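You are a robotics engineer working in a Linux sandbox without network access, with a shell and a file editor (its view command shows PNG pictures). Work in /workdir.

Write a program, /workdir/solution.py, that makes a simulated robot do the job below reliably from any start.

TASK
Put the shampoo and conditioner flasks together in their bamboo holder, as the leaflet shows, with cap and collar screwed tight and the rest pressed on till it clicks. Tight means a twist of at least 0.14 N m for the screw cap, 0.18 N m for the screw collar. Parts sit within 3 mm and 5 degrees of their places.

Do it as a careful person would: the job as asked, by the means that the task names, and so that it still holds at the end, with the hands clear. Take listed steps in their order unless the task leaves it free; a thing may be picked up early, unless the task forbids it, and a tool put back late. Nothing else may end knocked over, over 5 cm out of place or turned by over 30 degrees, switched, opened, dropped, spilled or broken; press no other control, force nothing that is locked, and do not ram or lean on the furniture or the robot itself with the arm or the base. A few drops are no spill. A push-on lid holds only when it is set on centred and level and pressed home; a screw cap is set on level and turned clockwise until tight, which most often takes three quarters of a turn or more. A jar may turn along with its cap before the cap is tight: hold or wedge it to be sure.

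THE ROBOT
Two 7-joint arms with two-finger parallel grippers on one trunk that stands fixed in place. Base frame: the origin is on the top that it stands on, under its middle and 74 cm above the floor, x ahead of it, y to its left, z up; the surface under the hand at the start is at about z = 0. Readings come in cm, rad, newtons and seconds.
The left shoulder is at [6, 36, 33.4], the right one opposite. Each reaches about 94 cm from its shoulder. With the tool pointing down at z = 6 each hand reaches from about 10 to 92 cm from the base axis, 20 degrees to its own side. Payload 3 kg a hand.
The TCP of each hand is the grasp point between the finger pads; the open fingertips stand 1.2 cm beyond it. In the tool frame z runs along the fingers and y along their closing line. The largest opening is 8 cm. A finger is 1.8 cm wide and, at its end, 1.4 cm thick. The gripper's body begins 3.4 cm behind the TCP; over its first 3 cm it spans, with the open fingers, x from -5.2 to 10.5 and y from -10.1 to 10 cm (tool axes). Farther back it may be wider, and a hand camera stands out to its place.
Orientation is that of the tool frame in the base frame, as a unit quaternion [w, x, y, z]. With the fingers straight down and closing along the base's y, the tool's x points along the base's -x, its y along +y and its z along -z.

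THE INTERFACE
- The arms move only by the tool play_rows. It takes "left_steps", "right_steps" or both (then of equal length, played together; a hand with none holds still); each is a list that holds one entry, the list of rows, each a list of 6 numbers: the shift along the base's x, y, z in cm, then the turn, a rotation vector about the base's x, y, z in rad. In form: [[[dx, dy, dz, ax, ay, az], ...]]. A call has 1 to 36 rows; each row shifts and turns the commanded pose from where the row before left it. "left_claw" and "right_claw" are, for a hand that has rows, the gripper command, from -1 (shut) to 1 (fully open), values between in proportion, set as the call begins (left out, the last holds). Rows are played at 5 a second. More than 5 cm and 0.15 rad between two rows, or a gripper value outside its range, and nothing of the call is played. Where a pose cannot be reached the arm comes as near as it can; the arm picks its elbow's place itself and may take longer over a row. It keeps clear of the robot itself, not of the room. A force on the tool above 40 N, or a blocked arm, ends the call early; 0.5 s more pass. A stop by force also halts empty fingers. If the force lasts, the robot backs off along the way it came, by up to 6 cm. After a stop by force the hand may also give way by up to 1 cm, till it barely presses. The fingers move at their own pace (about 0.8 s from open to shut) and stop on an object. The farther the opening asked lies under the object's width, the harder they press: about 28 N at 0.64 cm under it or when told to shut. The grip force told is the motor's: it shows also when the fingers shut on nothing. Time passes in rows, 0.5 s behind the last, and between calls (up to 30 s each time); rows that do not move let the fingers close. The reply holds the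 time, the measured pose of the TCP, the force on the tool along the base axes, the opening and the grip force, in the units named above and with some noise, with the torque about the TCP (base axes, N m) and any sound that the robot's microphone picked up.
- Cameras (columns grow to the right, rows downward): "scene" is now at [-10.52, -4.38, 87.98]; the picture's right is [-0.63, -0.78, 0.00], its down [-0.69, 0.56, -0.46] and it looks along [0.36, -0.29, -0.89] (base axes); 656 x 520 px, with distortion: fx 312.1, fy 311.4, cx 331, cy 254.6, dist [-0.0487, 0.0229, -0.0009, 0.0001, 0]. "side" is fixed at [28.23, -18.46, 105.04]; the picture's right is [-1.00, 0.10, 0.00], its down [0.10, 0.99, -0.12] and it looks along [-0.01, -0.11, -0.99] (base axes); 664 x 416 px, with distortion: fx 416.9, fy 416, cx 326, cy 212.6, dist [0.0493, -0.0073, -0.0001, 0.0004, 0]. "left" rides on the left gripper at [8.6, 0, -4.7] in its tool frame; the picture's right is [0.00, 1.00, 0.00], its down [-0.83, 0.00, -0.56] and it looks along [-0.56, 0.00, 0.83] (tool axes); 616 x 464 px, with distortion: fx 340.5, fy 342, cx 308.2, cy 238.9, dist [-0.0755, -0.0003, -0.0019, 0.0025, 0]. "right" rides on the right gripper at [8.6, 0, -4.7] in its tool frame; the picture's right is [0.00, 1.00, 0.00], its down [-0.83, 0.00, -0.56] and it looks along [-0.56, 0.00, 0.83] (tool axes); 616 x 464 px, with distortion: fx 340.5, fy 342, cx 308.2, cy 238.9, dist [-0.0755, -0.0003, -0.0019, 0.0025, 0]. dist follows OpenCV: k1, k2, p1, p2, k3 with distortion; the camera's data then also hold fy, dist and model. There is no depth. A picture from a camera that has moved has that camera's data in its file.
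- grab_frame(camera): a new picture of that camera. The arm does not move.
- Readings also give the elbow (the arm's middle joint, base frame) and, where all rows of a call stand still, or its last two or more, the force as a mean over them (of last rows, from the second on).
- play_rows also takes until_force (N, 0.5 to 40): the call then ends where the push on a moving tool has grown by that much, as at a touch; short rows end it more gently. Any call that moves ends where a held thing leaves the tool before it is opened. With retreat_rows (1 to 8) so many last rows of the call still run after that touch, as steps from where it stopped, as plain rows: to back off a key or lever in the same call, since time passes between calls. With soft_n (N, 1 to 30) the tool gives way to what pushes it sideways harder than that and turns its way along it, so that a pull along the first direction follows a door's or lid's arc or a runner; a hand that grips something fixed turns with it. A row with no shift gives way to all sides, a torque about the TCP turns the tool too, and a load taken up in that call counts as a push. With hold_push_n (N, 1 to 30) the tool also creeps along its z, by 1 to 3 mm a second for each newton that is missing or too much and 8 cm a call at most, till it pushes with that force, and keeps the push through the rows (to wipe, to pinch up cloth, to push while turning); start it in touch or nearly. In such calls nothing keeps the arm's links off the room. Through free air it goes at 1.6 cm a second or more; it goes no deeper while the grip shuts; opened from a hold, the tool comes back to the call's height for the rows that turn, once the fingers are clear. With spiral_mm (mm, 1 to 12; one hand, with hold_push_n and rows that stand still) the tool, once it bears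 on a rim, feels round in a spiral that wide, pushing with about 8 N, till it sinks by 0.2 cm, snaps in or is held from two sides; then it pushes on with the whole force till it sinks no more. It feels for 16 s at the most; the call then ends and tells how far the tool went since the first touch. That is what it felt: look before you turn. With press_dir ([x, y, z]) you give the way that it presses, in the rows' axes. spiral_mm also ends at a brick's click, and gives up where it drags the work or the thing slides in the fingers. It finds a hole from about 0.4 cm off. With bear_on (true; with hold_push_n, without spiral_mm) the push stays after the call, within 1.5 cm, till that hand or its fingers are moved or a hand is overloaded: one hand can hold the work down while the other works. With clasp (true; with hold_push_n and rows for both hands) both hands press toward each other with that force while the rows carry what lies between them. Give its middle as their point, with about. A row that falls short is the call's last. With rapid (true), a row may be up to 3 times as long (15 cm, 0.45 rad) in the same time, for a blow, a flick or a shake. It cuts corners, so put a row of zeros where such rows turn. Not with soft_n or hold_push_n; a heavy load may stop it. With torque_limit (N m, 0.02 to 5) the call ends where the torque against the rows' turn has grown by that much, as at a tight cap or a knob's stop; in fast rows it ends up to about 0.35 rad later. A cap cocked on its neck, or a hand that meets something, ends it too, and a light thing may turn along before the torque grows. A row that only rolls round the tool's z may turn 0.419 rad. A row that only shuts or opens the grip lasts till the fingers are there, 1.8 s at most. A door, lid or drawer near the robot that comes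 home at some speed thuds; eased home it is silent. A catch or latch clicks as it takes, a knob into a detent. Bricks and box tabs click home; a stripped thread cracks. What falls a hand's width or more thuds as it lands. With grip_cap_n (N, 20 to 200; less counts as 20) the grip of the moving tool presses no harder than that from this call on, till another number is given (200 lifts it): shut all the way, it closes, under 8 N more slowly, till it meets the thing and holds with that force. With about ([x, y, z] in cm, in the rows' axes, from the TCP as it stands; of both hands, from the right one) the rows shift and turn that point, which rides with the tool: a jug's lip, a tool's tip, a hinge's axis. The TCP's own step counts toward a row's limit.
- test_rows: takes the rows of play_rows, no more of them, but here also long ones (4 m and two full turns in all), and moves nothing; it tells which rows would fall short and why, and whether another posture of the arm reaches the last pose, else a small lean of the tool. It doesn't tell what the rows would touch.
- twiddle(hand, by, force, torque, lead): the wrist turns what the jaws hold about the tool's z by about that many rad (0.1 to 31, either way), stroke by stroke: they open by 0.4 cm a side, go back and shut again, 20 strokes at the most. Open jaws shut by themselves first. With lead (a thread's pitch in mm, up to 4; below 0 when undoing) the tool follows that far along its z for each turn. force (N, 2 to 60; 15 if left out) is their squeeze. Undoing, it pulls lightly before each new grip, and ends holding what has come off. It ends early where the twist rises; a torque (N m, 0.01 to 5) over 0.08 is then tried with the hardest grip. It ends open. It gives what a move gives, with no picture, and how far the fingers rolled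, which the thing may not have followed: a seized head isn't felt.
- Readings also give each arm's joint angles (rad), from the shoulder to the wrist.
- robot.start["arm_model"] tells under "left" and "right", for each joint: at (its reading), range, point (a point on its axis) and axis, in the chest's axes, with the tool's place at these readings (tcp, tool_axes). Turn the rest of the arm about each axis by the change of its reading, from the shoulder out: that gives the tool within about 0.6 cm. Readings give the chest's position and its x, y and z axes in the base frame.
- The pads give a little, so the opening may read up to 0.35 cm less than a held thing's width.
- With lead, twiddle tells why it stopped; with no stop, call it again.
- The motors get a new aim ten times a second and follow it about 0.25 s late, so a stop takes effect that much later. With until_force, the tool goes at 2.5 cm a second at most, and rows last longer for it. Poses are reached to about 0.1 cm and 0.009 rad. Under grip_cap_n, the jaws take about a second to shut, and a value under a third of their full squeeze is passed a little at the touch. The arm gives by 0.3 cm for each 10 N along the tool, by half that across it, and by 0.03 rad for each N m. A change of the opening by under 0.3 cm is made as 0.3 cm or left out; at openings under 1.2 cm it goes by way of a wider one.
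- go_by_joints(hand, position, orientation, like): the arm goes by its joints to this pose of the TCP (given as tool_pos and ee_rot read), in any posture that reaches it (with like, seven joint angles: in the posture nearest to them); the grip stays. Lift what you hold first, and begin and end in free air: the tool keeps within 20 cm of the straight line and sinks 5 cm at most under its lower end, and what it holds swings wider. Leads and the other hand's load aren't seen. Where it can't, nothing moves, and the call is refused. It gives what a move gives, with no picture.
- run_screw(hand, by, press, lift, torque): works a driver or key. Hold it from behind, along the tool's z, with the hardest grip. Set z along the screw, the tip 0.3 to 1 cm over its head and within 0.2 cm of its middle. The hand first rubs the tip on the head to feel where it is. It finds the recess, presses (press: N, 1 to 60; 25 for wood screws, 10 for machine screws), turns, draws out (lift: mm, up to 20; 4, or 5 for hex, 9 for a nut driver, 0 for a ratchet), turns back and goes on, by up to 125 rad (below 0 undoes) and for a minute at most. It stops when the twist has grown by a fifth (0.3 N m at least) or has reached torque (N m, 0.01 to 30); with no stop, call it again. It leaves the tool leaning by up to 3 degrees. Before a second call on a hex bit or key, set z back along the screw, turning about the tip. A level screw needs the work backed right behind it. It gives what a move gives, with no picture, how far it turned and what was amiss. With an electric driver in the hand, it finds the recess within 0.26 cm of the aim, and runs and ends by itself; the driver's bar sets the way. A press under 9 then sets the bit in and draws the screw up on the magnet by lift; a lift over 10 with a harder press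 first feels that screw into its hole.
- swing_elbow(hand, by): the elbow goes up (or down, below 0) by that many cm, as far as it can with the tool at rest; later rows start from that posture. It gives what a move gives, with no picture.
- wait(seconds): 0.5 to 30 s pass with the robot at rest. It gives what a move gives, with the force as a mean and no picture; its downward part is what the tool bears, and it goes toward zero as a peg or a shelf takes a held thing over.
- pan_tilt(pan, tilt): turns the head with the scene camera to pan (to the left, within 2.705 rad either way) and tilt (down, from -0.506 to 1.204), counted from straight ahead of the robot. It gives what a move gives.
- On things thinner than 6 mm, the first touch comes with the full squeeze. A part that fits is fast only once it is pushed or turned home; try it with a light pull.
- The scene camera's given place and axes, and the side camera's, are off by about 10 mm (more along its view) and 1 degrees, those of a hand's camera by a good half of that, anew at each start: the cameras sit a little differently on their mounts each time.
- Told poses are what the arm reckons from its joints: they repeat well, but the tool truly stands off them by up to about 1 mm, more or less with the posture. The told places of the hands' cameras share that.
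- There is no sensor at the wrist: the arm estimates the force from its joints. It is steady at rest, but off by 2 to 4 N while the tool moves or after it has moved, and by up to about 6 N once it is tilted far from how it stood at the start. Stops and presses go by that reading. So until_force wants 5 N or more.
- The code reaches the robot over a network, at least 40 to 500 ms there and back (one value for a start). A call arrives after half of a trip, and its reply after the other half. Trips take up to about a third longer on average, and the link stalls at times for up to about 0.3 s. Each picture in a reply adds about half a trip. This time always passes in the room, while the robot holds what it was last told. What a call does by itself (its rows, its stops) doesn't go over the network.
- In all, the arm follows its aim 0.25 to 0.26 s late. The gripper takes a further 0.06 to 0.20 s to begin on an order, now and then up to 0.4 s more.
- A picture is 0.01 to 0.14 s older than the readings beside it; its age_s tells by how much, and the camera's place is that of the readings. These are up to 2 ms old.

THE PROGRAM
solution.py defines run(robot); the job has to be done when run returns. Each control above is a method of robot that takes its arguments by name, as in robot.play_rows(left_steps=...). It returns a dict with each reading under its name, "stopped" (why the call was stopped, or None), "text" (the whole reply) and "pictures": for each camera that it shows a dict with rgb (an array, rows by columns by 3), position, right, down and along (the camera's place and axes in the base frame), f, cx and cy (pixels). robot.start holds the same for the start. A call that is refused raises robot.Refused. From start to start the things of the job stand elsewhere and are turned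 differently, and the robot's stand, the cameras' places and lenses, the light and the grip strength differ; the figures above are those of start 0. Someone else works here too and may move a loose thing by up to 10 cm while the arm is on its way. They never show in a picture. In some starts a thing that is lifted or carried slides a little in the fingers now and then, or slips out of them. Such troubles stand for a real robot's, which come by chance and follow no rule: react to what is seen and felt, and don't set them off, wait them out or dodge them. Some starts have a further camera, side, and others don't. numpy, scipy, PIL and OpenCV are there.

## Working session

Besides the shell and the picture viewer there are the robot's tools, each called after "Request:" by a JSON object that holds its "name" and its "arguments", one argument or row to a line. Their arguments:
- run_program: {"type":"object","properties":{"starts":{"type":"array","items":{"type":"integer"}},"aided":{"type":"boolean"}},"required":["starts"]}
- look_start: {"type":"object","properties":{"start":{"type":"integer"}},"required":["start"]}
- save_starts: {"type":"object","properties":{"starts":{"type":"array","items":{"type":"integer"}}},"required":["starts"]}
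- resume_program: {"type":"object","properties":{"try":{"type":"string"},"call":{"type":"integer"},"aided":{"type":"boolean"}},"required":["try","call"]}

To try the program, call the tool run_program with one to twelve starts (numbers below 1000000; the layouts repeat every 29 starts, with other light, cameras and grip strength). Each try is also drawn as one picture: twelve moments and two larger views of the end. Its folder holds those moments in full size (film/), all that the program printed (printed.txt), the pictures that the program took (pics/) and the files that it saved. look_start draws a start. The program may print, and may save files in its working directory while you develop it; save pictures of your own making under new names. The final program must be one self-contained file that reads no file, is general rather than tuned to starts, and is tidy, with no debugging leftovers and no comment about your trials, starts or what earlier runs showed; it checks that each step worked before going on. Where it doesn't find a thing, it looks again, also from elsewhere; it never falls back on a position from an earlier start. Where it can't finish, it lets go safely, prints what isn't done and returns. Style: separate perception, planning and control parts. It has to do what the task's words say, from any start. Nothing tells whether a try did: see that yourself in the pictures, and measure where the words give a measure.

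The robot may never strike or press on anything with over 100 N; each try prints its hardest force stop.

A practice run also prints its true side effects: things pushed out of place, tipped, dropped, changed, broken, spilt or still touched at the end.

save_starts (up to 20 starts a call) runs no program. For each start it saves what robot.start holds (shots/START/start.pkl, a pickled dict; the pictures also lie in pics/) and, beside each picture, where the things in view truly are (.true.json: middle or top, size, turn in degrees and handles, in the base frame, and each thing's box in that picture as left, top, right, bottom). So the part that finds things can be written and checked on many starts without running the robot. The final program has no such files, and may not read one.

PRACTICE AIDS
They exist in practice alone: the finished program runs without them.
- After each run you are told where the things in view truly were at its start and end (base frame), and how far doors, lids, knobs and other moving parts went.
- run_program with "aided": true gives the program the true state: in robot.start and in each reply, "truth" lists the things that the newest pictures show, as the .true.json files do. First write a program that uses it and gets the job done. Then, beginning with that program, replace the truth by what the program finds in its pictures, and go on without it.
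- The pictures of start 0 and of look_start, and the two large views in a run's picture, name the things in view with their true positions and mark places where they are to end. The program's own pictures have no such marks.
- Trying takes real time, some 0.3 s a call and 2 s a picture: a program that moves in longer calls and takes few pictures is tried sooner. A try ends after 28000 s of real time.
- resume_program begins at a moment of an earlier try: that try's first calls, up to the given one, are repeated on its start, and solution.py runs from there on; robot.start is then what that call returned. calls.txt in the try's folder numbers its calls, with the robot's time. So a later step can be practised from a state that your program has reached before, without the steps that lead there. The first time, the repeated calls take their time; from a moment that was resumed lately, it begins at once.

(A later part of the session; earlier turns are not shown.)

```bash
cd /workdir/dev && cat k_fit.py k_see.py x_eyes.py x_log.py
```

```text
# --------------------------------------------------------------------------
# Perception: laying outlines on the edges in a picture. Parameters are counted
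# in deviations from what was expected; a freedom is the twist for each of them.
# --------------------------------------------------------------------------

Trace = namedtuple("Trace", "slopes weights contrast likeness")

MOUNT_DOUBT = np.array([0.6] * 3 + [0.015] * 3)
ARM_DOUBT = 0.04


def on_table(shift, spin):
    return np.diag([shift, shift, 0, 0, 0, spin])[[0, 1, 5]]


def twisted(twist, pivot=np.zeros(3)):
    """The motion that shifts by twist[:3] and turns by twist[3:] about the pivot."""
    return pose(pivot + twist[:3], turn(twist[3:])) @ pose(-pivot)


def traced(view, outline, reach, pivot):
    return Trace(view.slopes(outline, pivot), outline.lengths / 12, *view.evidence(outline, reach))


def best_guess(trace, x):
    """The parameters, among many tried, under which the most pieces lie on edges; x is where the trace was taken."""
    random, reach, best, spread = np.random.default_rng(0), trace.likeness.shape[1] // 2, x, 1.2
    rows = np.arange(len(trace.weights))
    for width in (reach / 8, reach / 12, 0):
        table = cv2.GaussianBlur(trace.likeness, (0, 1), max(width, 0.8), borderType=cv2.BORDER_REPLICATE)
        table = np.c_[table, table.mean(1)] * trace.weights[:, None]
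        tried = best + random.normal(0, spread, (400, len(x))) * (np.arange(400) > 0)[:, None]
        columns = np.round((tried - x) @ trace.slopes.T).astype(int) + reach
        columns[(columns < 0) | (columns > 2 * reach)] = -1
        best, spread = tried[(8 * table[rows, columns].sum(1) - (tried ** 2).sum(1) / 2).argmax()], spread / 2.5
    return best


def settled(trace, x, start):
    """Least squares from start on, with each piece drawn to the likeliest edge near it."""
    reach, rows = trace.likeness.shape[1] // 2, np.arange(len(trace.weights))
    before, here, after = trace.contrast[:, :-2], trace.contrast[:, 1:-1], trace.contrast[:, 2:]
    peaks = np.arange(1 - reach, reach) + np.clip((after - before) / (2 * np.maximum(2 * here - before - after, 1e-6)), -1, 1)
    strength = np.where((here >= before) & (here >= after), trace.likeness[:, 1:-1], 0) ** 2
    for width in (2.0, 1.5, 1.0, 1.0):
        misses = peaks - (trace.slopes @ (start - x))[:, None]
        chances = strength * np.exp(-misses ** 2 / (2 * width ** 2))
        chosen = chances.argmax(1)
        weights = 4 * trace.weights * chances[rows, chosen] / (chances.sum(1) + 0.05) * np.sqrt(strength[rows, chosen])
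        information = (trace.slopes.T * weights) @ trace.slopes + np.eye(len(x))
        start = start + np.linalg.solve(information, trace.slopes.T @ (weights * misses[rows, chosen]) - start)
    return start, information


def fitted(view, group, others, pivot, freedom, searches=2):
    """The motion that lays the outline of some things (name: pose) on the picture, and what doubt of it is left."""
    x, information = np.zeros(len(freedom)), np.eye(len(freedom))
    stray = view.scale(pivot) * np.abs(freedom[:, :3]).max()
    for stage in range(searches + 2):
        motion = twisted(x @ freedom, pivot)
        outline = view.outline({name: motion @ T for name, T in group.items()}, others)
        if not len(outline.points):
            break
        reach = int(np.clip(2.5 * stray / (stage + 1), 7, 36)) if stage < searches else 5
        trace = traced(view, outline, reach, apply(motion, pivot))
        trace = trace._replace(slopes=trace.slopes @ freedom.T)
        x, information = settled(trace, x, best_guess(trace, x) if stage < searches else x)
    return twisted(x @ freedom, pivot), np.sqrt(np.diag(np.linalg.inv(information)))


def mount_fit(views, poses):
    """The camera's place on its mount and the things' poses that fit several pictures best, and the mount's doubt."""
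    freedom, pivots = on_table(0.7, 0.1), {name: middle_of(name, T) for name, T in poses.items()}
    columns = {key: slice(6 + 3 * i, 9 + 3 * i) for i, key in enumerate([*poses, *views])}
    x = np.zeros(6 + 3 * len(columns))
    for stage, reach in enumerate((24, 14, 8, 5, 5, 5)):
        mount, traces, pulls = twisted(x[:6] * MOUNT_DOUBT), [], []
        now = {name: twisted(x[columns[name]] @ freedom, pivots[name]) @ T for name, T in poses.items()}
        for view in views:
            view.set_mount(mount)
            things = {name: shifted(T, x[columns[view]] * ARM_DOUBT) for name, T in now.items()}
            outlines = {name: view.outline({name: T}, things) for name, T in things.items()}
            for name, outline in {**outlines, **({None: view.pad_outline()} if stage else {})}.items():
                if len(outline.points) < 8:
                    continue
                trace = traced(view, outline, reach, view.eye)
                shift, slopes = trace.slopes[:, :3], np.zeros((len(outline.points), len(x)))
                slopes[:, :6] = -(trace.slopes.reshape(-1, 3) @ view.frame[:3, :3]).reshape(-1, 6) * MOUNT_DOUBT
                own = shift * 0.2
                if name:
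                    own = slopes[:, columns[name]] = view.slopes(outline, middle_of(name, things[name])) @ freedom.T
                    slopes[:, columns[view]] = shift * ARM_DOUBT
                traces.append(trace._replace(slopes=slopes))
                if stage < 3:
                    alone, zero = trace._replace(slopes=own / (1 + stage / 2)), np.zeros(3)
                    pulls.append(alone.slopes @ settled(alone, zero, best_guess(alone, zero))[0])
        trace = joined(traces)
        if pulls:
            x = x + agreed_step(trace, np.concatenate(pulls), x)
        else:
            x, information = settled(trace, x, x)
    return twisted(x[:6] * MOUNT_DOUBT), now, np.sqrt(np.diag(np.linalg.inv(information))[:6]) * MOUNT_DOUBT


def agreed_step(trace, pulls, x):
    """The change of the parameters that moves most pieces as far as they are pulled."""
    step = np.zeros(len(x))
    for width in (10, 5, 3, 2):
        trust = trace.weights / (1 + ((trace.slopes @ step - pulls) / width) ** 2) ** 2
        step = np.linalg.solve((trace.slopes.T * trust) @ trace.slopes + np.eye(len(x)), trace.slopes.T @ (trust * pulls) - x)
    return step


# --------------------------------------------------------------------------
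# Perception: finding things, and checking that they are where they should be
# --------------------------------------------------------------------------

WORK_AREA = np.array([(-12, -75), (90, 75)])
FOUND = 0.55        # least quality of a thing that is newly found
PRESENT = 0.35      # least quality of one that is where it was expected

Support = namedtuple("Support", "seen fill edges spill quality")


def unexplained(view, things):
    """The colour odds of a picture, without what the robot and the known things account for."""
    odds = view.odds * (view.fingers == 0)[..., None]
    odds[np.isfinite(view.robot_depth[:view.size[1], :view.size[0]]), WHITE] = 0
    for name, T in things.items():
        model = MODELS[name]
        for colour in range(WOOD) if name == LEAFLET else model.colours:
            points = model.patches.points if name == LEAFLET else model.patches.points[model.patches.colours == colour]
            points = apply(T, np.vstack([points, leaflet_foot()]) if name == LEAFLET else points)
            mask = np.zeros(view.size[::-1], np.uint8)
            view.fill(mask, points)
            grown = cv2.dilate(mask, np.ones((2 * min(12, int(0.6 * view.scale(points.mean(0)))) + 3,) * 2, np.uint8)) > 0
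            for channel in (YELLOW, BAMBOO) if colour in (YELLOW, BAMBOO) else (colour,):
                odds[grown, channel] = 0
    return odds


def leaflet_foot():
    return oblong(LEAFLET_SIZE[0], 26, 0, 8, (0, 3.5))


def printed(view, odds):
    """Odds in which only paper with fine print counts as white."""
    light = view.tones[..., 2]
    busy = cv2.blur(np.minimum(np.abs(light - cv2.GaussianBlur(light, (0, 0), 2.5)), 0.12), (17, 17))
    odds = odds.copy()
    odds[..., WHITE] = np.clip((busy - 0.025) / 0.02, 0, 1) * (cv2.blur(odds[..., WOOD], (9, 9)) < 0.4)
    odds[np.isfinite(view.robot_depth[:view.size[1], :view.size[0]]), WHITE] = 0.3
    return odds


def support(view, name, T, others, odds):
    """How well a picture bears out that a thing is at a pose."""
    model, others = MODELS[name], {other: X for other, X in others.items() if other != name}
    points = apply(T, model.patches.points)
    area = np.maximum(0, (unit(view.eye - points) * (model.patches.normals @ T[:3, :3].T)).sum(1))
    area[area > 0] *= ~model.hides(T, view.eye, points[area > 0], -0.03)
    pixels = view.project(points)
    seen = area * view.shows(points, others) * view.lookup(view.lit, pixels)
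    outline = view.outline({name: T}, others)
    rim = selected(outline, (outline.colours < 0).any(1))
    if seen.sum() < 1 or len(rim.points) < 4:
        return Support(0, 0, 0, 0, 0)
    shares = np.bincount(model.patches.colours, seen)
    fills = np.bincount(model.patches.colours, seen * view.lookup(odds, pixels, model.patches.colours)) / np.maximum(shares, 1e-6)
    fill = min(1, np.average(fills, weights=np.sqrt(shares) * (shares > 1.5)) if shares.max() > 1.5 else 0)
    edges = np.average(view.evidence(rim, 1)[1].max(1), weights=rim.lengths)
    beyond = rim.pixels + rim.normals * np.where(rim.colours[:, :1] < 0, -1, 1) * (2.5 + 0.25 * view.scale(T[:3, 3]))
    clear = view.shows(view.eye + view.rays(beyond) * 300 / 300 * np.linalg.norm(rim.points - view.eye, axis=1)[:, None] * 2, {}, 0) | True
    hull = cv2.convexHull(pixels.astype(np.float32))
    outside = np.array([cv2.pointPolygonTest(hull, (float(u), float(v)), False) < 0 for u, v in beyond])
    spill = (view.lookup(odds, beyond, rim.colours.max(1)) * rim.lengths * outside).sum() / max(1, rim.lengths @ outside)
    return Support(seen.sum() / area.sum(), fill, edges, spill, fill * min(1, 0.3 + 1.5 * edges) * (1 - 0.8 * min(1, spill)))


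def resting_poses(name):
    """The poses, turned this way and that, in which a thing can rest at the origin."""
    if name not in SHAPES:
        return [[pose(rotation=yawed(k * PI / 12)) for k in range(24)]]
    shape = SHAPES[name]
    turns = [range(24) if 0 < rest.tilt < PI else range(1 if shape.round else 12) for rest in shape.rests]
    return [[pose(rotation=yawed(k * PI / 12)) @ rest.pose for k in ks] for rest, ks in zip(shape.rests, turns)]


def key_colour(name):
    return MODELS[name].colours[-1] if name in (SHAMPOO, CONDITIONER) else MODELS[name].colours[0]


def seeds(view, name, odds):
    """Pixels in the middle of patches of a thing's colour that are not too broad for it."""
    model = MODELS[name]
    mask = (cv2.GaussianBlur(odds[..., key_colour(name)], (0, 0), 1.0) > 0.5).astype(np.uint8)
    depth = cv2.distanceTransform(mask, cv2.DIST_L2, 3)
    rows, columns = np.nonzero((depth > 1.3) & (depth == cv2.dilate(depth, np.ones((7, 7), np.uint8))))
    pixels, found = np.c_[columns, rows][np.argsort(-depth[rows, columns])], []
    if not len(pixels):
        return []
    for pixel, point in zip(pixels, view.level_points(pixels, min(model.middle[2], view.eye[2] / 2))):
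        size, breadth = model.radius * view.scale(point), depth[pixel[1], pixel[0]]
        if (WORK_AREA[0] < point[:2]).all() and (point[:2] < WORK_AREA[1]).all() and 0.04 * size < breadth < 1.1 * size:
            if all(np.linalg.norm(pixel - other) > 0.7 * size for other in found):
                found.append(pixel)
    return found[:10]


def guesses(view, name, odds, seed, poses):
    """For each of some resting poses, the place near a pixel where it matches the colours best: (score, pose)."""
    model, key, found = MODELS[name], key_colour(name), []
    patches = selected(model.patches, slice(200))
    grid = np.stack(np.meshgrid(*[np.linspace(-0.75, 0.75, 11)] * 2), -1).reshape(-1, 2)
    for rest in poses:
        anchor = apply(rest, patches.points[patches.colours == key].mean(0))
        T = shifted(rest, view.level_points([seed], anchor[2])[0] - anchor)
        points = apply(T, patches.points)
        area = (unit(view.eye - points) * (patches.normals @ T[:3, :3].T)).sum(1)
        pixels, front = view.project(points), area > 0.15
        if front.sum() < 10:
            continue
        weights = area[front] / np.sqrt(np.bincount(patches.colours[front], area[front]))[patches.colours[front]]
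        hull = cv2.convexHull(pixels.astype(np.float32))[:, 0]
        lengths = np.r_[0, np.cumsum(np.linalg.norm(np.roll(hull, -1, 0) - hull, axis=1))]
        halo = np.c_[[np.interp(np.arange(24) / 24, lengths / lengths[-1], np.r_[hull[:, i], hull[0, i]]) for i in (0, 1)]].T
        size = model.radius * view.scale(anchor + T[:3, 3] - rest[:3, 3])
        halo += unit(halo - halo.mean(0)) * (2 + 0.18 * size)
        shifts = grid * size
        scores = view.lookup(odds, pixels[front] + shifts[:, None], patches.colours[front]) @ weights / weights.sum()
        scores -= 0.7 * view.lookup(odds, halo + shifts[:, None], model.colours[0]).mean(1)
        found.append((scores.max(), shifted(rest, view.level_points([seed + shifts[scores.argmax()]], anchor[2])[0] - anchor)))
    return sorted(found, key=lambda guess: -guess[0])


def detected(view, name, others):
    """The pose at which a picture best shows a thing at rest on the table, and its support; or None."""
    odds, candidates, best = unexplained(view, others), [], None
    marks = printed(view, odds) if name == LEAFLET and view.tool is None else odds
    for seed in seeds(view, name, marks):
        for poses in resting_poses(name):
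            candidates += guesses(view, name, marks, seed, poses)[:3]
    radius = MODELS[name].radius
    for score, T in sorted(candidates, key=lambda guess: -guess[0])[:10]:
        if score > 0.3:
            T = fitted(view, {name: T}, others, middle_of(name, T), on_table(0.15 + radius / 10, 0.15))[0] @ T
            backing = support(view, name, T, others, marks)
            if backing.seen > 0.55 and (best is None or backing.quality > best[1].quality):
                best = T, backing
    return best


import pickle
class View:
    def coverage(s,P): return 1.0*(np.linalg.norm(P-s.spot,axis=1)<20)
class Eyes:
    """truth-based stand-in"""
    def __init__(s,world): s.world=world; s.mounts={}; s.log=[]
    def view(s,camera,picture,joints,opening):
        v=View(); v.camera=camera; t=LAST['reply'].get('truth') or []; t=t['things'] if isinstance(t,dict) else t
        v.truth={a['name']:a for a in t}; v.joints=joints; v.opening=opening
        p,a=np.array(picture['position']),np.array(picture['along']); v.spot=p-a*p[2]/a[2]
        C=pose(p,np.c_[picture['right'],picture['down'],picture['along']])
        v.tool=None if camera=='scene' else LAST['job'].arms.tool(camera)
        v.rec=dict(camera=camera,picture=picture,joints=joints,opening=opening,tool=v.tool,truth=v.truth,poses=dict(s.world.poses),bases=dict(s.world.bases),held=LAST['job'].held,asked=[],call=LAST['n'])
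        s.log.append(v.rec); return v
    def true(s,t,like=None):
        if 'T' in t: return t['T'].copy() if like is None else nearest_likeness(SHAPES[t['name']],t['T'],like)
        n=t['name']; R=yawed(math.radians(t['yaw']))
        if n in(HOLDER,LEAFLET): return pose(t['centre'][:2]+[0],R)
        if t['tilt']>45: R=R@turn([math.radians(t['tilt'])*(-1 if n==SHAMPOO else 1),0,0])
        T=pose(t['centre'],R)@pose([0,0,-SHAPES[n].height/2])
        if t['tilt']<3 and T[2,3]<.2: T[2,3]=0
        return T if like is None else nearest_likeness(SHAPES[n],T,like)
    def discover(s,v,names):
        v.rec['asked'].append(('discover',list(names)))
        found=[n for n in names if n in v.truth]
        for n in found: s.world.put(n,s.true(v.truth[n]))
        return found
    def review(s,v,subject=None,held=None):
        v.rec['asked'].append(('review',subject)); moved=[]
        for n,t in v.truth.items():
            if n==held or (n in s.world.bases and n!=subject): continue
            if n in s.world.missing(): s.world.put(n,s.true(t)); continue
            old=s.world.poses[n]; T=s.true(t,old if n in SHAPES else None); g=pose_gap(old,T)
            if np.linalg.norm(g[:3])>1.5 and n!=subject: moved.append(n); print('MOVED',n,g.round(1))
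            if n==subject or n in moved: s.world.put(n,T)
        if subject and subject not in v.truth: print('   subject not in truth',subject)
        return moved
    def calibrate(s,views):
        views[-1].rec['asked'].append(('calibrate',[v.rec['call'] for v in views])); s.mounts[views[0].camera]=np.eye(4); return True
    def locate_held(s,v,name):
        v.rec['asked'].append(('held',name))
        if name not in v.truth: return None
        T=s.world.poses[name]; d=np.array(v.truth[name]['centre'])-middle_of(name,T); print('   in hand',name,(v.tool[:3,:3].T@d).round(2),v.truth[name]['tilt'],round(math.degrees(tilt_of(T))))
        return shifted(T,d)
    def rise_on_seat(s,v,step):
        v.rec['asked'].append(('rise',step.name))
        if step.name not in v.truth: return None
        t=v.truth[step.name]; d=s.true(t)[:3,3]-s.world.seat(step)[:3,3]; print('   on seat',step.name,d.round(2),t['tilt'],t['yaw'],t['foot_top_z'])
        return None if np.linalg.norm(d[:2])>1 else d[2]


import pickle,time,traceback
LAST={'n':0}
def _dump(o,f):
    import json
    def enc(x):
        if isinstance(x,np.ndarray): return int(x.sum()) if x.ndim==3 else x.round(4).tolist()
        if isinstance(x,np.generic): return x.item()
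        return str(x)
    json.dump(o,open(f,'w'),default=enc)
def _brief(r,h):
    extra=[l for l in r['text'].split('\n') if not l.startswith(('left','right','chest','head ','head,','t:','stopped','truth','stops so far'))]
    return f"t={r['t']} p={r[h+'_tool_pos']} F={r[h+'_ft_force']} o={r[h+'_opening']} {re.sub(r' .(left|right) hand.: the force on the tool changed.*',' TOUCH',r['stopped'] or '')[:150]} {str(extra)[:200] if extra else ''}"
class Logged:
    def __init__(s,robot): s.r=robot; s.start=robot.start; s.Refused=robot.Refused; s.log=[('start',{},robot.start)]
    def __getattr__(s,name):
        def f(**k):
            LAST['n']+=1
            try: r=getattr(s.r,name)(**k)
            except s.Refused as e:
                s.log.append((name,k,str(e))); print(f"  #{LAST['n']} {name} REFUSED {e}"); raise
            s.log.append((name,k,r)); LAST['reply']=r
            h=k.get('hand') or ('left' if 'left_steps' in k else 'right')
            opts={a:b for a,b in k.items() if a in('until_force','hold_push_n','spiral_mm','by')}
            if 'left_tool_pos' in r and (opts or r['stopped'] or 'heard' in r['text'] or 'short' in r['text'].split('truth')[0]): print(f"  #{LAST['n']} {name} {h} {opts} {_brief(r,h)}")
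            return r
        return f
def _trace(cls,names):
    for n in names:
        def wrap(f,n=n):
            def g(self,*a,**k):
                d=''
                if a and isinstance(a[0],Transfer): d=f"{a[0].name} {a[0].hand} cost {a[0].cost:.1f} lean {math.degrees(math.acos(min(1,-a[0].pick.tool[2,2]))):.0f} at {a[0].pick.tool[:3,3].round(1)} spot {None if a[0].spot is None else a[0].spot[:3,3].round(1)}"
                elif a and isinstance(a[0],Step): d=a[0].name
                LAST['job']=self; print(f"#{LAST['n']} t={self.arms.state['t']} {n} {d}")
                return f(self,*a,**k)
            return g
        setattr(cls,n,wrap(getattr(cls,n)))
_trace(Job,'survey calibrate carry_out put_down fit confirm press_again screw_again withdraw look_at'.split())
_run=run
def run(robot):
    L=Logged(robot); t0=time.process_time()
    try: _run(L)
    except Exception: traceback.print_exc(file=__import__('sys').stdout)
    finally:
        print('cpu',round(time.process_time()-t0),'robot time',LAST['job'].arms.state['t'])
        if getattr(robot,'offline',False) is not True:
            _dump([(n,k,r if isinstance(r,str) else {a:b for a,b in r.items() if a not in('pictures','truth','text','arm_model')}) for n,k,r in L.log],'calls.json')
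            _dump(getattr(LAST['job'].eyes,'log',[]),'views.json')
```

```bash
cd /workdir/dev && cat k_arms.py k_job.py
```

```text
# --------------------------------------------------------------------------
# Control: single moves of the arms
# --------------------------------------------------------------------------

EMPTY = 0.4     # an opening under this holds nothing


class Setback(Exception):
    """Something did not go as planned; the step is worth another try."""


class Blocked(Setback):
    """An arm did not get where it was sent."""


class Failure(Exception):
    """The job cannot be finished."""


def rows_between(A, B, stride):
    gap = pose_gap(A, B)
    count = max(1, math.ceil(max(np.linalg.norm(gap[:3]) / stride, np.linalg.norm(gap[3:]) / 0.14)))
    return [gap / count] * count


class Arms:
    def __init__(self, robot):
        self.robot, self.state, self.clicks = robot, robot.start, 0

    def call(self, control, **arguments):
        reply = getattr(self.robot, control)(**arguments)
        if "left_tool_pos" in reply:
            self.state = reply
        self.clicks += len(re.findall(r"heard:.*(?:snap|click)", reply.get("text", "")))
        return reply

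    def joints(self, hand):
        return np.array(self.state[hand + "_joint angles"], float)

    def tool(self, hand):
        w, x, y, z = self.state[hand + "_ee_rot"]
        return pose(self.state[hand + "_tool_pos"], Rotation.from_quat([x, y, z, w]).as_matrix())

    def opening(self, hand):
        return self.state[hand + "_opening"]

    def picture(self, camera):
        return self.call("grab_frame", camera=camera)["pictures"][camera]

    def play(self, hand, rows, **options):
        """Plays rows; tells why they were stopped, or None."""
        return self.call("play_rows", **{hand + "_steps": [np.array(rows, float).tolist()]}, **options)["stopped"]

    def line(self, hand, target, stride=3.0, rest=0, **options):
        """Moves the tool straight to a pose; tells why it was stopped, or None."""
        rows = rows_between(self.tool(hand), target, stride) + [np.zeros(6)] * rest
        for first in range(0, len(rows), 36):
            stopped = self.play(hand, rows[first:first + 36], **options)
            if stopped:
                return stopped
        return None

    def move(self, hand, target, stride=3.0, **options):
        """A straight move through free air that has to arrive."""
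        stopped = self.line(hand, target, stride, **options)
        gap = pose_gap(self.tool(hand), target)
        if np.linalg.norm(gap[:3]) > 0.6 or np.linalg.norm(gap[3:]) > 0.06:
            raise Blocked(f"the {hand} hand fell short ({stopped})")

    def align(self, hand, target):
        """A straight move, corrected until the tool stands exactly at the pose."""
        self.move(hand, target, 1.5, rest=1)
        for _ in range(2):
            gap = pose_gap(self.tool(hand), target)
            if np.linalg.norm(gap[:2]) > 0.035 or np.linalg.norm(gap[3:]) > 0.008:
                self.play(hand, [gap, np.zeros(6)])

    def grip(self, hand, opening):
        self.play(hand, [np.zeros(6)], **{hand + "_claw": min(opening, WIDEST) / 4 - 1})

    def push_down(self, hand, force, rows=5, **options):
        self.play(hand, np.zeros((rows, 6)), hold_push_n=force, press_dir=[0, 0, -1], **options)

    def swing(self, hand, joints, splits=3):
        """Goes to a posture by the joints, in shorter legs if the robot finds no way in one."""
        T = tool_at(hand, joints)
        x, y, z, w = Rotation.from_matrix(T[:3, :3]).as_quat().tolist()
        try:
            stopped = self.call("go_by_joints", hand=hand, position=T[:3, 3].tolist(), orientation=[w, x, y, z],
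                                like=joints.tolist())["stopped"]
        except self.robot.Refused as refusal:
            if not splits:
                raise Blocked(f"the {hand} arm has no way ({refusal})") from None
            self.swing(hand, (self.joints(hand) + joints) / 2, splits - 1)
            self.swing(hand, joints, splits - 1)
            return
        if stopped:
            raise Blocked(f"the {hand} arm was stopped ({stopped})")

    def glide(self, hand, joints):
        """Goes to a posture as swing does, but slowly, for carrying things."""
        way = np.linspace(self.joints(hand), joints, 101)
        tools = link_frames(hand, way)[:, 8]
        effort = np.linalg.norm(np.diff(tools[:, :3, 3], axis=0), axis=1) / 1.8 + np.abs(way[1] - way[0]).max() / 0.15
        marks = np.searchsorted(np.cumsum(effort), np.arange(1, effort.sum()))
        marks = [*(marks + 1), 100]
        for first in range(0, len(marks), 10):
            leg = marks[first:first + 10]
            poses = [self.tool(hand), *tools[leg]]
            stopped = self.play(hand, [row for a, b in zip(poses, poses[1:]) for row in rows_between(a, b, 4)][:36])
            if stopped and self.opening(hand) < EMPTY:
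                return
            if stopped or np.abs(self.joints(hand) - way[leg[-1]]).max() > (0.15 if leg[-1] == 100 else 0.35):
                self.swing(hand, way[leg[-1]])

    def raise_both(self, height):
        rows = [[[0, 0, height / 4, 0, 0, 0]] * 4]
        self.call("play_rows", left_steps=rows, right_steps=rows)


# --------------------------------------------------------------------------
# Control: the job
# --------------------------------------------------------------------------

TRIES = 8
TOUCH = 7.0         # force that counts as a touch
PRESS = 30.0
THREAD_PITCH = 3.0  # mm
THREAD_RISE = 0.6   # a cap rests this far above its seat before it is turned
SEATED = 0.28       # a part this near its seat's height is home


class Job:
    def __init__(self, robot):
        self.arms, self.world = Arms(robot), World()
        self.eyes, self.planner = Eyes(self.world), None
        self.hand = None                    # the hand at work
        self.parked = {}                    # hand: posture
        self.bound_for = None               # the hand and posture last travelled to
        self.held, self.grasp = None, None
        self.done, self.clicked, self.tight = [], set(), set()

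    # ---- getting about

    def spheres(self, hand):
        carrying = self.held and hand == self.hand
        return tool_spheres(self.arms.opening(hand), load_spheres(self.held, inverse(self.grasp.tool)) if carrying else None)

    def travel(self, hand, posture):
        solids = self.planner.solids([self.held]) + self.planner.unknown_solids()
        space, self.bound_for = Space(hand, solids, self.arms.joints(other_hand(hand))), (hand, posture)
        route = plan_route(space, self.arms.joints(hand), posture, self.spheres(hand))
        if route is None:
            raise Blocked(f"no clear route for the {hand} arm")
        self.parked.pop(hand, None)
        for waypoint in route:
            if self.held and hand == self.hand:
                self.arms.glide(hand, waypoint)
                self.check_hold()
            else:
                self.arms.swing(hand, waypoint)

    def park(self, hand, posture):
        if hand not in self.parked:
            self.travel(hand, self.planner.ready(hand))
        self.travel(hand, posture)
        self.parked[hand] = posture

    def use(self, hand, work=None):
        """Makes this the hand at work, with the other arm out of the way of the work."""
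        idle = other_hand(hand)
        posture = self.planner.parked(idle, work)
        if idle not in self.parked or (posture is not self.planner.parked(idle) and (posture != self.parked[idle]).any()):
            self.park(idle, posture)
        self.hand = hand
        if hand in self.parked:
            self.travel(hand, self.planner.ready(hand))

    def back_off(self, distance=APPROACH):
        self.arms.line(self.hand, backed(self.arms.tool(self.hand), distance))

    # ---- looking

    def see(self, camera=None):
        camera = camera or self.hand
        picture = self.arms.picture(camera)
        if self.held:
            self.world.poses[self.held] = self.arms.tool(self.hand) @ inverse(self.grasp.tool)
        joints = {hand: self.arms.joints(hand) for hand in HANDS}
        return self.eyes.view(camera, picture, joints, None if camera == "scene" else self.arms.opening(camera))

    def look_at(self, target, distance, used):
        """A picture of a point from a side that none of the used tool poses had; None if there is no such view."""
        reach = self.planner.view(self.hand, target, distance, self.spheres(self.hand), used, self.arms.joints(self.hand))
        if reach is None:
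            return None
        used.append(reach.tool)
        self.travel(self.hand, reach.posture)
        return self.see()

    def find_leaflet(self):
        """The leaflet tells on which side the wall is, so it is looked for before the arms swing."""
        pan, tilt = self.arms.state["head pan, tilt"]
        for turned in (0, 0.5, -0.5, 1.1, -1.1):
            if turned:
                self.arms.call("pan_tilt", pan=pan + turned, tilt=tilt - 0.1)
            if self.eyes.discover(self.see("scene"), [LEAFLET]):
                return
        raise Failure("the leaflet is nowhere to be seen")

    def find_missing(self):
        """Looks about, from ever other places, until it is known where every thing is."""
        used, seen = [], []
        for _ in range(30):
            missing = self.world.missing(self.held)
            if not missing:
                return
            self.rise()
            target, distance = self.planner.search_spot(missing[0], seen)
            view = self.look_at(target, distance, used)
            seen.append((target, view))
            if view is not None:
                self.eyes.discover(view, missing)
            if len(seen) % 6 == 0 and not self.held:
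                self.use(other_hand(self.hand))
        raise Failure(f"the {missing[0]} is nowhere to be seen")

    def rise(self):
        """Takes the hand up above whatever may stand unseen on the table."""
        tool = self.arms.tool(self.hand)
        lowest = (placed_spheres(tool, self.spheres(self.hand))[:, 2] - self.spheres(self.hand)[:, 3]).min()
        for target in (shifted(tool, (UNKNOWN_HEIGHT + 1 - lowest) * UP), backed(tool, 6)) if lowest < UNKNOWN_HEIGHT else ():
            way = follow(self.hand, self.arms.joints(self.hand), target)
            if way is not None and self.planner.space(self.hand, [self.held]).full_gap(way, self.spheres(self.hand)).min() > 0.3:
                self.arms.line(self.hand, target)
                return

    def calibrate(self):
        """Finds how the working hand's camera sits on its mount, from views all round the holder."""
        views, used = [], []
        for distance in (38, 27, 33, 24, 30, 36):
            if len(views) >= 4 and self.eyes.calibrate(views):
                return
            view = self.look_at(middle_of(HOLDER, self.world.poses[HOLDER]), distance, used)
            if view is not None:
                self.eyes.review(view)
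                views.append(view)
            if HOLDER in self.world.lost:
                raise Setback("the holder is not where it was")
        if not self.eyes.calibrate(views):
            raise Setback(f"the {self.hand} camera could not be calibrated")

    def prepare(self, hand, work=None):
        self.use(hand, work)
        if hand not in self.eyes.mounts:
            self.calibrate()
            return False
        return True

    def survey(self):
        self.arms.raise_both(12)
        self.find_leaflet()
        self.planner = Planner(self.world)
        hand = min(HANDS, key=lambda hand: self.planner.sides[hand] != "wall")
        self.travel(hand, self.planner.ready(hand))
        self.use(hand)
        self.eyes.discover(self.see("scene"), [HOLDER])

    # ---- taking things up and putting them down

    def sight(self, name):
        """Measures where a thing is now. Plans no longer hold if it, or one near it, has been moved."""
        view, before = self.see(), self.world.poses[name]
        moved = self.eyes.review(view, name, self.held)
        gap = pose_gap(before, self.world.poses[name])
        return view, not moved and np.linalg.norm(gap[:3]) < 1.5 and np.linalg.norm(gap[3:]) < 0.25

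    def take(self, transfer):
        """Closes the fingers on a thing."""
        name, hand, grasp, arms = transfer.name, self.hand, transfer.grasp, self.arms
        arms.grip(hand, grasp.opening)
        self.travel(hand, transfer.pick.posture)
        aim = transfer.pick.tool
        for last in (False, True):
            if not self.sight(name)[1]:
                if last:
                    self.back_off()
                raise Setback(f"things have moved about the {name}")
            T = self.world.poses[name]
            aim = (T if name == HOLDER else nearest_likeness(SHAPES[name], T, aim @ inverse(grasp.tool))) @ grasp.tool
            if not last:
                arms.move(hand, backed(aim, APPROACH / 2))
                arms.move(hand, aim, 0.5, until_force=2 * TOUCH)
            elif np.linalg.norm(pose_gap(arms.tool(hand), aim)[:2]) > 0.1:
                arms.move(hand, aim, 0.5)
        arms.grip(hand, 0)
        if not 0.45 * min(grasp.span, 2) < arms.opening(hand) < grasp.span + 0.45:
            arms.grip(hand, grasp.opening)
            self.back_off()
            raise Setback(f"the {name} is not in the grip as it should be")
        self.held, self.grasp = name, grasp._replace(span=arms.opening(hand))

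    def check_hold(self):
        if self.held and self.arms.opening(self.hand) < EMPTY:
            name, self.held = self.held, None
            self.world.lose(name, self.arms.tool(self.hand))
            raise Setback(f"the {name} slipped out of the fingers")

    def measure_hold(self, view):
        """Updates the grasp to how the part really sits in the fingers."""
        T = self.eyes.locate_held(view, self.held)
        if T is not None:
            self.grasp = self.grasp._replace(tool=inverse(T) @ view.tool)

    def aim_for(self, T):
        """The tool pose that brings the held part to pose T."""
        now = self.arms.tool(self.hand) @ inverse(self.grasp.tool)
        return nearest_likeness(SHAPES[self.held], T, now) @ self.grasp.tool

    def release(self):
        self.arms.grip(self.hand, max(self.grasp.opening, self.arms.opening(self.hand) + 1))
        self.held = None

    def lift(self):
        tool = self.arms.tool(self.hand)
        self.arms.line(self.hand, shifted(tool, 0.8 * UP), 0.8)
        self.check_hold()
        self.arms.line(self.hand, lifted(tool), 2)
        self.check_hold()

    def put_down(self, spot=None):
        """Stands or lays the held part on a bare spot of the table."""
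        name, hand = self.held, self.hand
        for _ in range(3):
            reach, landed = self.planner.put_down(hand, name, self.grasp, spot)
            self.travel(hand, reach.posture)
            view = self.see()
            self.measure_hold(view)
            if not self.eyes.review(view, None, name):
                break
            spot = None
        aim, landed = touch_down(name, self.grasp, reach.tool, landed)
        self.arms.move(hand, shifted(aim, 1.2 * UP), 2)
        self.arms.line(hand, shifted(aim, -0.3 * UP), 0.25, until_force=TOUCH - 1)
        self.check_hold()
        self.world.put(name, landed)
        self.release()
        self.back_off()
        self.sight(name)

    def slide_holder(self, target):
        shift = target[:3, 3] - self.world.poses[HOLDER][:3, 3]
        tool = self.arms.tool(self.hand)
        self.arms.line(self.hand, shifted(tool, 0.5 * UP), 0.5)
        self.arms.line(self.hand, shifted(tool, shift + 0.5 * UP), 0.5, until_force=25)
        self.arms.line(self.hand, shifted(self.arms.tool(self.hand), -0.5 * UP), 0.25)
        self.world.put(HOLDER, self.arms.tool(self.hand) @ inverse(tool) @ self.world.poses[HOLDER])
        self.release()
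        self.back_off()
        self.sight(HOLDER)

    # ---- fitting

    def height_over_seat(self, step):
        return (self.arms.tool(self.hand) @ inverse(self.grasp.tool))[2, 3] - self.world.seat(step)[2, 3]

    def hover(self, step):
        """Brings the held part over its seat and measures both; tells whether that is in reach."""
        self.use(self.hand, self.world.seat(step)[:3, 3])
        for _ in range(4):
            self.find_missing()
            reach = self.planner.place(self.hand, step, self.grasp)
            if reach is None:
                return False
            self.travel(self.hand, reach.posture)
            for _ in range(3):
                view, unmoved = self.sight(step.base)
                if not unmoved:
                    break
                self.measure_hold(view)
                above = shifted(self.aim_for(self.world.seat(step)), (self.world.free_height(step) + HOVER / 2) * UP)
                gap = pose_gap(self.arms.tool(self.hand), above)
                if np.linalg.norm(gap[3:]) > 0.35:
                    break
                self.arms.align(self.hand, above)
                self.check_hold()
                if np.linalg.norm(gap[:2]) < 0.25 and np.linalg.norm(gap[3:]) < 0.05:
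                    return True
        return False

    def insert(self, step, feel):
        """Lowers the held part onto its seat and presses it on; tells whether it went in."""
        arms, hand, clicks = self.arms, self.hand, self.arms.clicks
        limit = {"set": 0.5, "press": 0.4, "screw": THREAD_RISE + 0.4}[step.fixing]
        arms.line(hand, shifted(self.aim_for(self.world.seat(step)), -0.5 * UP), 0.35, until_force=TOUCH)
        self.check_hold()
        if feel and self.height_over_seat(step) > limit:
            arms.push_down(hand, 10, spiral_mm=4)
        if step.fixing == "press":
            arms.push_down(hand, PRESS)
        elif self.height_over_seat(step) > limit:
            arms.push_down(hand, 10)
        self.check_hold()
        if arms.clicks > clicks:
            self.clicked.add(step.name)
        return step.name in self.clicked or self.height_over_seat(step) < limit

    def fit(self, step):
        """Puts the held part on its seat and lets go of it."""
        for attempt in range(3):
            if not self.hover(step):
                break
            above = self.arms.tool(self.hand)
            if self.insert(step, feel=attempt > 0):
                self.release()
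                self.world.fix(step)
                if step.fixing == "screw":
                    self.screw(step)
                self.back_off()
                return
            self.arms.line(self.hand, shifted(self.arms.tool(self.hand), (above[2, 3] + 1 - self.arms.tool(self.hand)[2, 3]) * UP), 1)
        raise Setback(f"the {step.name} did not go on")

    def screw(self, step, rise=THREAD_RISE):
        """Turns a cap that lies on its thread, between the open fingers, until it is tight."""
        for _ in range(3):
            upright = self.world.seat(step) @ pose([0, 0, step.grip + rise], tool_down(0))
            heading = heading_of(self.arms.tool(self.hand)) - heading_of(upright)
            self.arms.align(self.hand, pose(upright[:3, 3], yawed(heading) @ upright[:3, :3]))
            reply = self.arms.call("twiddle", hand=self.hand, by=15, force=20, torque=step.twist, lead=THREAD_PITCH)
            if "rose to the torque" in (reply["stopped"] or ""):
                self.tight.add(step.name)
                return
            rise = THREAD_RISE / 2

    def return_to(self, step, reach, opening):
        if reach is None:
            raise Failure(f"the {step.name} is out of reach on its seat")
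        self.arms.grip(self.hand, opening)
        self.travel(self.hand, reach.posture)
        if not self.sight(step.base)[1]:
            raise Setback(f"things have moved about the {step.base}")

    def press_again(self, step):
        """Presses a seated part home with the shut fingertips."""
        reach = self.planner.press(self.hand, step, self.arms.joints(self.hand))
        before, clicks = self.world.seat(step), self.arms.clicks
        self.return_to(step, reach, 0)
        top = shifted(reach.tool, (self.world.seat(step) - before)[:3, 3])
        self.arms.move(self.hand, backed(top, 1.5))
        self.arms.line(self.hand, backed(top, -0.5), 0.3, until_force=TOUCH)
        self.arms.push_down(self.hand, PRESS)
        if self.arms.clicks == clicks:
            self.arms.line(self.hand, backed(self.arms.tool(self.hand), -0.5), 0.05, until_force=5)
        if self.arms.clicks > clicks:
            self.clicked.add(step.name)
        self.back_off()
        self.arms.grip(self.hand, WIDEST)

    def screw_again(self, step, rise):
        """Takes hold of a cap once more; one that stopped too high is eased back before it is turned on."""
        grasp = fitting_grasps(step)[0]
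        reach = self.planner.place(self.hand, step, grasp)
        self.return_to(step, reach, grasp.opening)
        aim = pose(self.world.seat(step)[:3, 3] + (step.grip + rise) * UP, reach.tool[:3, :3])
        self.arms.move(self.hand, backed(aim, 4))
        self.arms.move(self.hand, aim, 0.5, until_force=2 * TOUCH)
        if step.name in self.tight:
            self.tight.remove(step.name)
            self.arms.call("twiddle", hand=self.hand, by=-3, force=20)
            self.arms.grip(self.hand, grasp.opening)
        self.screw(step, rise)
        self.back_off()

    def confirm(self, step):
        """Looks whether a part is home, and presses or turns it again if it is not."""
        used = []
        for attempt in range(4):
            rise = self.eyes.rise_on_seat(self.see(), step)
            for distance in (22, 26) if rise is None else ():
                view = self.look_at(self.world.seat(step)[:3, 3], distance, used)
                rise = rise if rise is not None or view is None else self.eyes.rise_on_seat(view, step)
            if rise is None:
                self.world.lose(step.name, self.world.seat(step))
                raise Setback(f"the {step.name} is not on its seat")
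            fast = {"set": True, "press": step.name in self.clicked or attempt > 0, "screw": step.name in self.tight}
            if fast[step.fixing] and (rise < SEATED or (step.name in self.clicked and rise < 2 * SEATED)):
                self.done.append(step.name)
                return
            if step.fixing == "screw":
                self.screw_again(step, min(rise, 2 * THREAD_RISE))
            else:
                self.press_again(step)
        raise Failure(f"the {step.name} does not go home")

    # ---- the whole

    def carry_out(self, transfer):
        if not self.prepare(transfer.hand, self.world.poses[transfer.name][:3, 3]):
            return
        self.take(transfer)
        if transfer.name == HOLDER:
            self.slide_holder(transfer.spot)
            return
        self.lift()
        if transfer.spot is None:
            self.fit(next(step for step in STEPS if step.name == transfer.name))
        else:
            self.put_down(transfer.spot)

    def advance(self, step):
        """Does the next thing that a step needs."""
        if self.held:
            self.put_down()
        if self.hand not in self.eyes.mounts and HOLDER not in self.world.missing():
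            self.calibrate()
        self.find_missing()
        if step.name in self.world.bases:
            self.confirm(step)
            return
        move = None if self.world.bases else self.planner.early_move(self.hand)
        move = move or self.planner.transfer(step, self.hand)
        if move is None:
            raise Failure(f"there is no way to bring the {step.name} to its seat")
        self.carry_out(move)

    def work(self):
        self.survey()
        for step in STEPS:
            setbacks = 0
            for _ in range(3 * TRIES):
                try:
                    self.advance(step)
                except Setback as setback:
                    setbacks += 1
                    print(f"{step.name}: {setback}")
                    if isinstance(setback, Blocked):
                        self.planner.shunned[self.bound_for[0]].append(self.bound_for[1])
                    with contextlib.suppress(Setback):
                        self.check_hold()
                if step.name in self.done or setbacks == TRIES:
                    break
            if step.name not in self.done:
                raise Failure(f"the {step.name} could not be fitted")

    def withdraw(self):
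        """Puts down what is held and takes the hand clear of the work."""
        if self.held:
            with contextlib.suppress(Setback, Failure, self.arms.robot.Refused):
                self.put_down()
        if self.held:
            self.arms.line(self.hand, shifted(self.arms.tool(self.hand), -40 * UP), 0.5, until_force=TOUCH)
            self.release()
            self.back_off()
        if self.hand:
            with contextlib.suppress(Setback):
                self.travel(self.hand, self.planner.ready(self.hand))


def run(robot):
    job = Job(robot)
    try:
        job.work()
    except (Failure, Setback, robot.Refused) as problem:
        print(f"Stopped: {problem}.")
    job.withdraw()
    left = [step.name for step in STEPS if step.name not in job.done]
    print("Not done: " + ", ".join(left) if left else "Both flasks are put together in their holder.")
```

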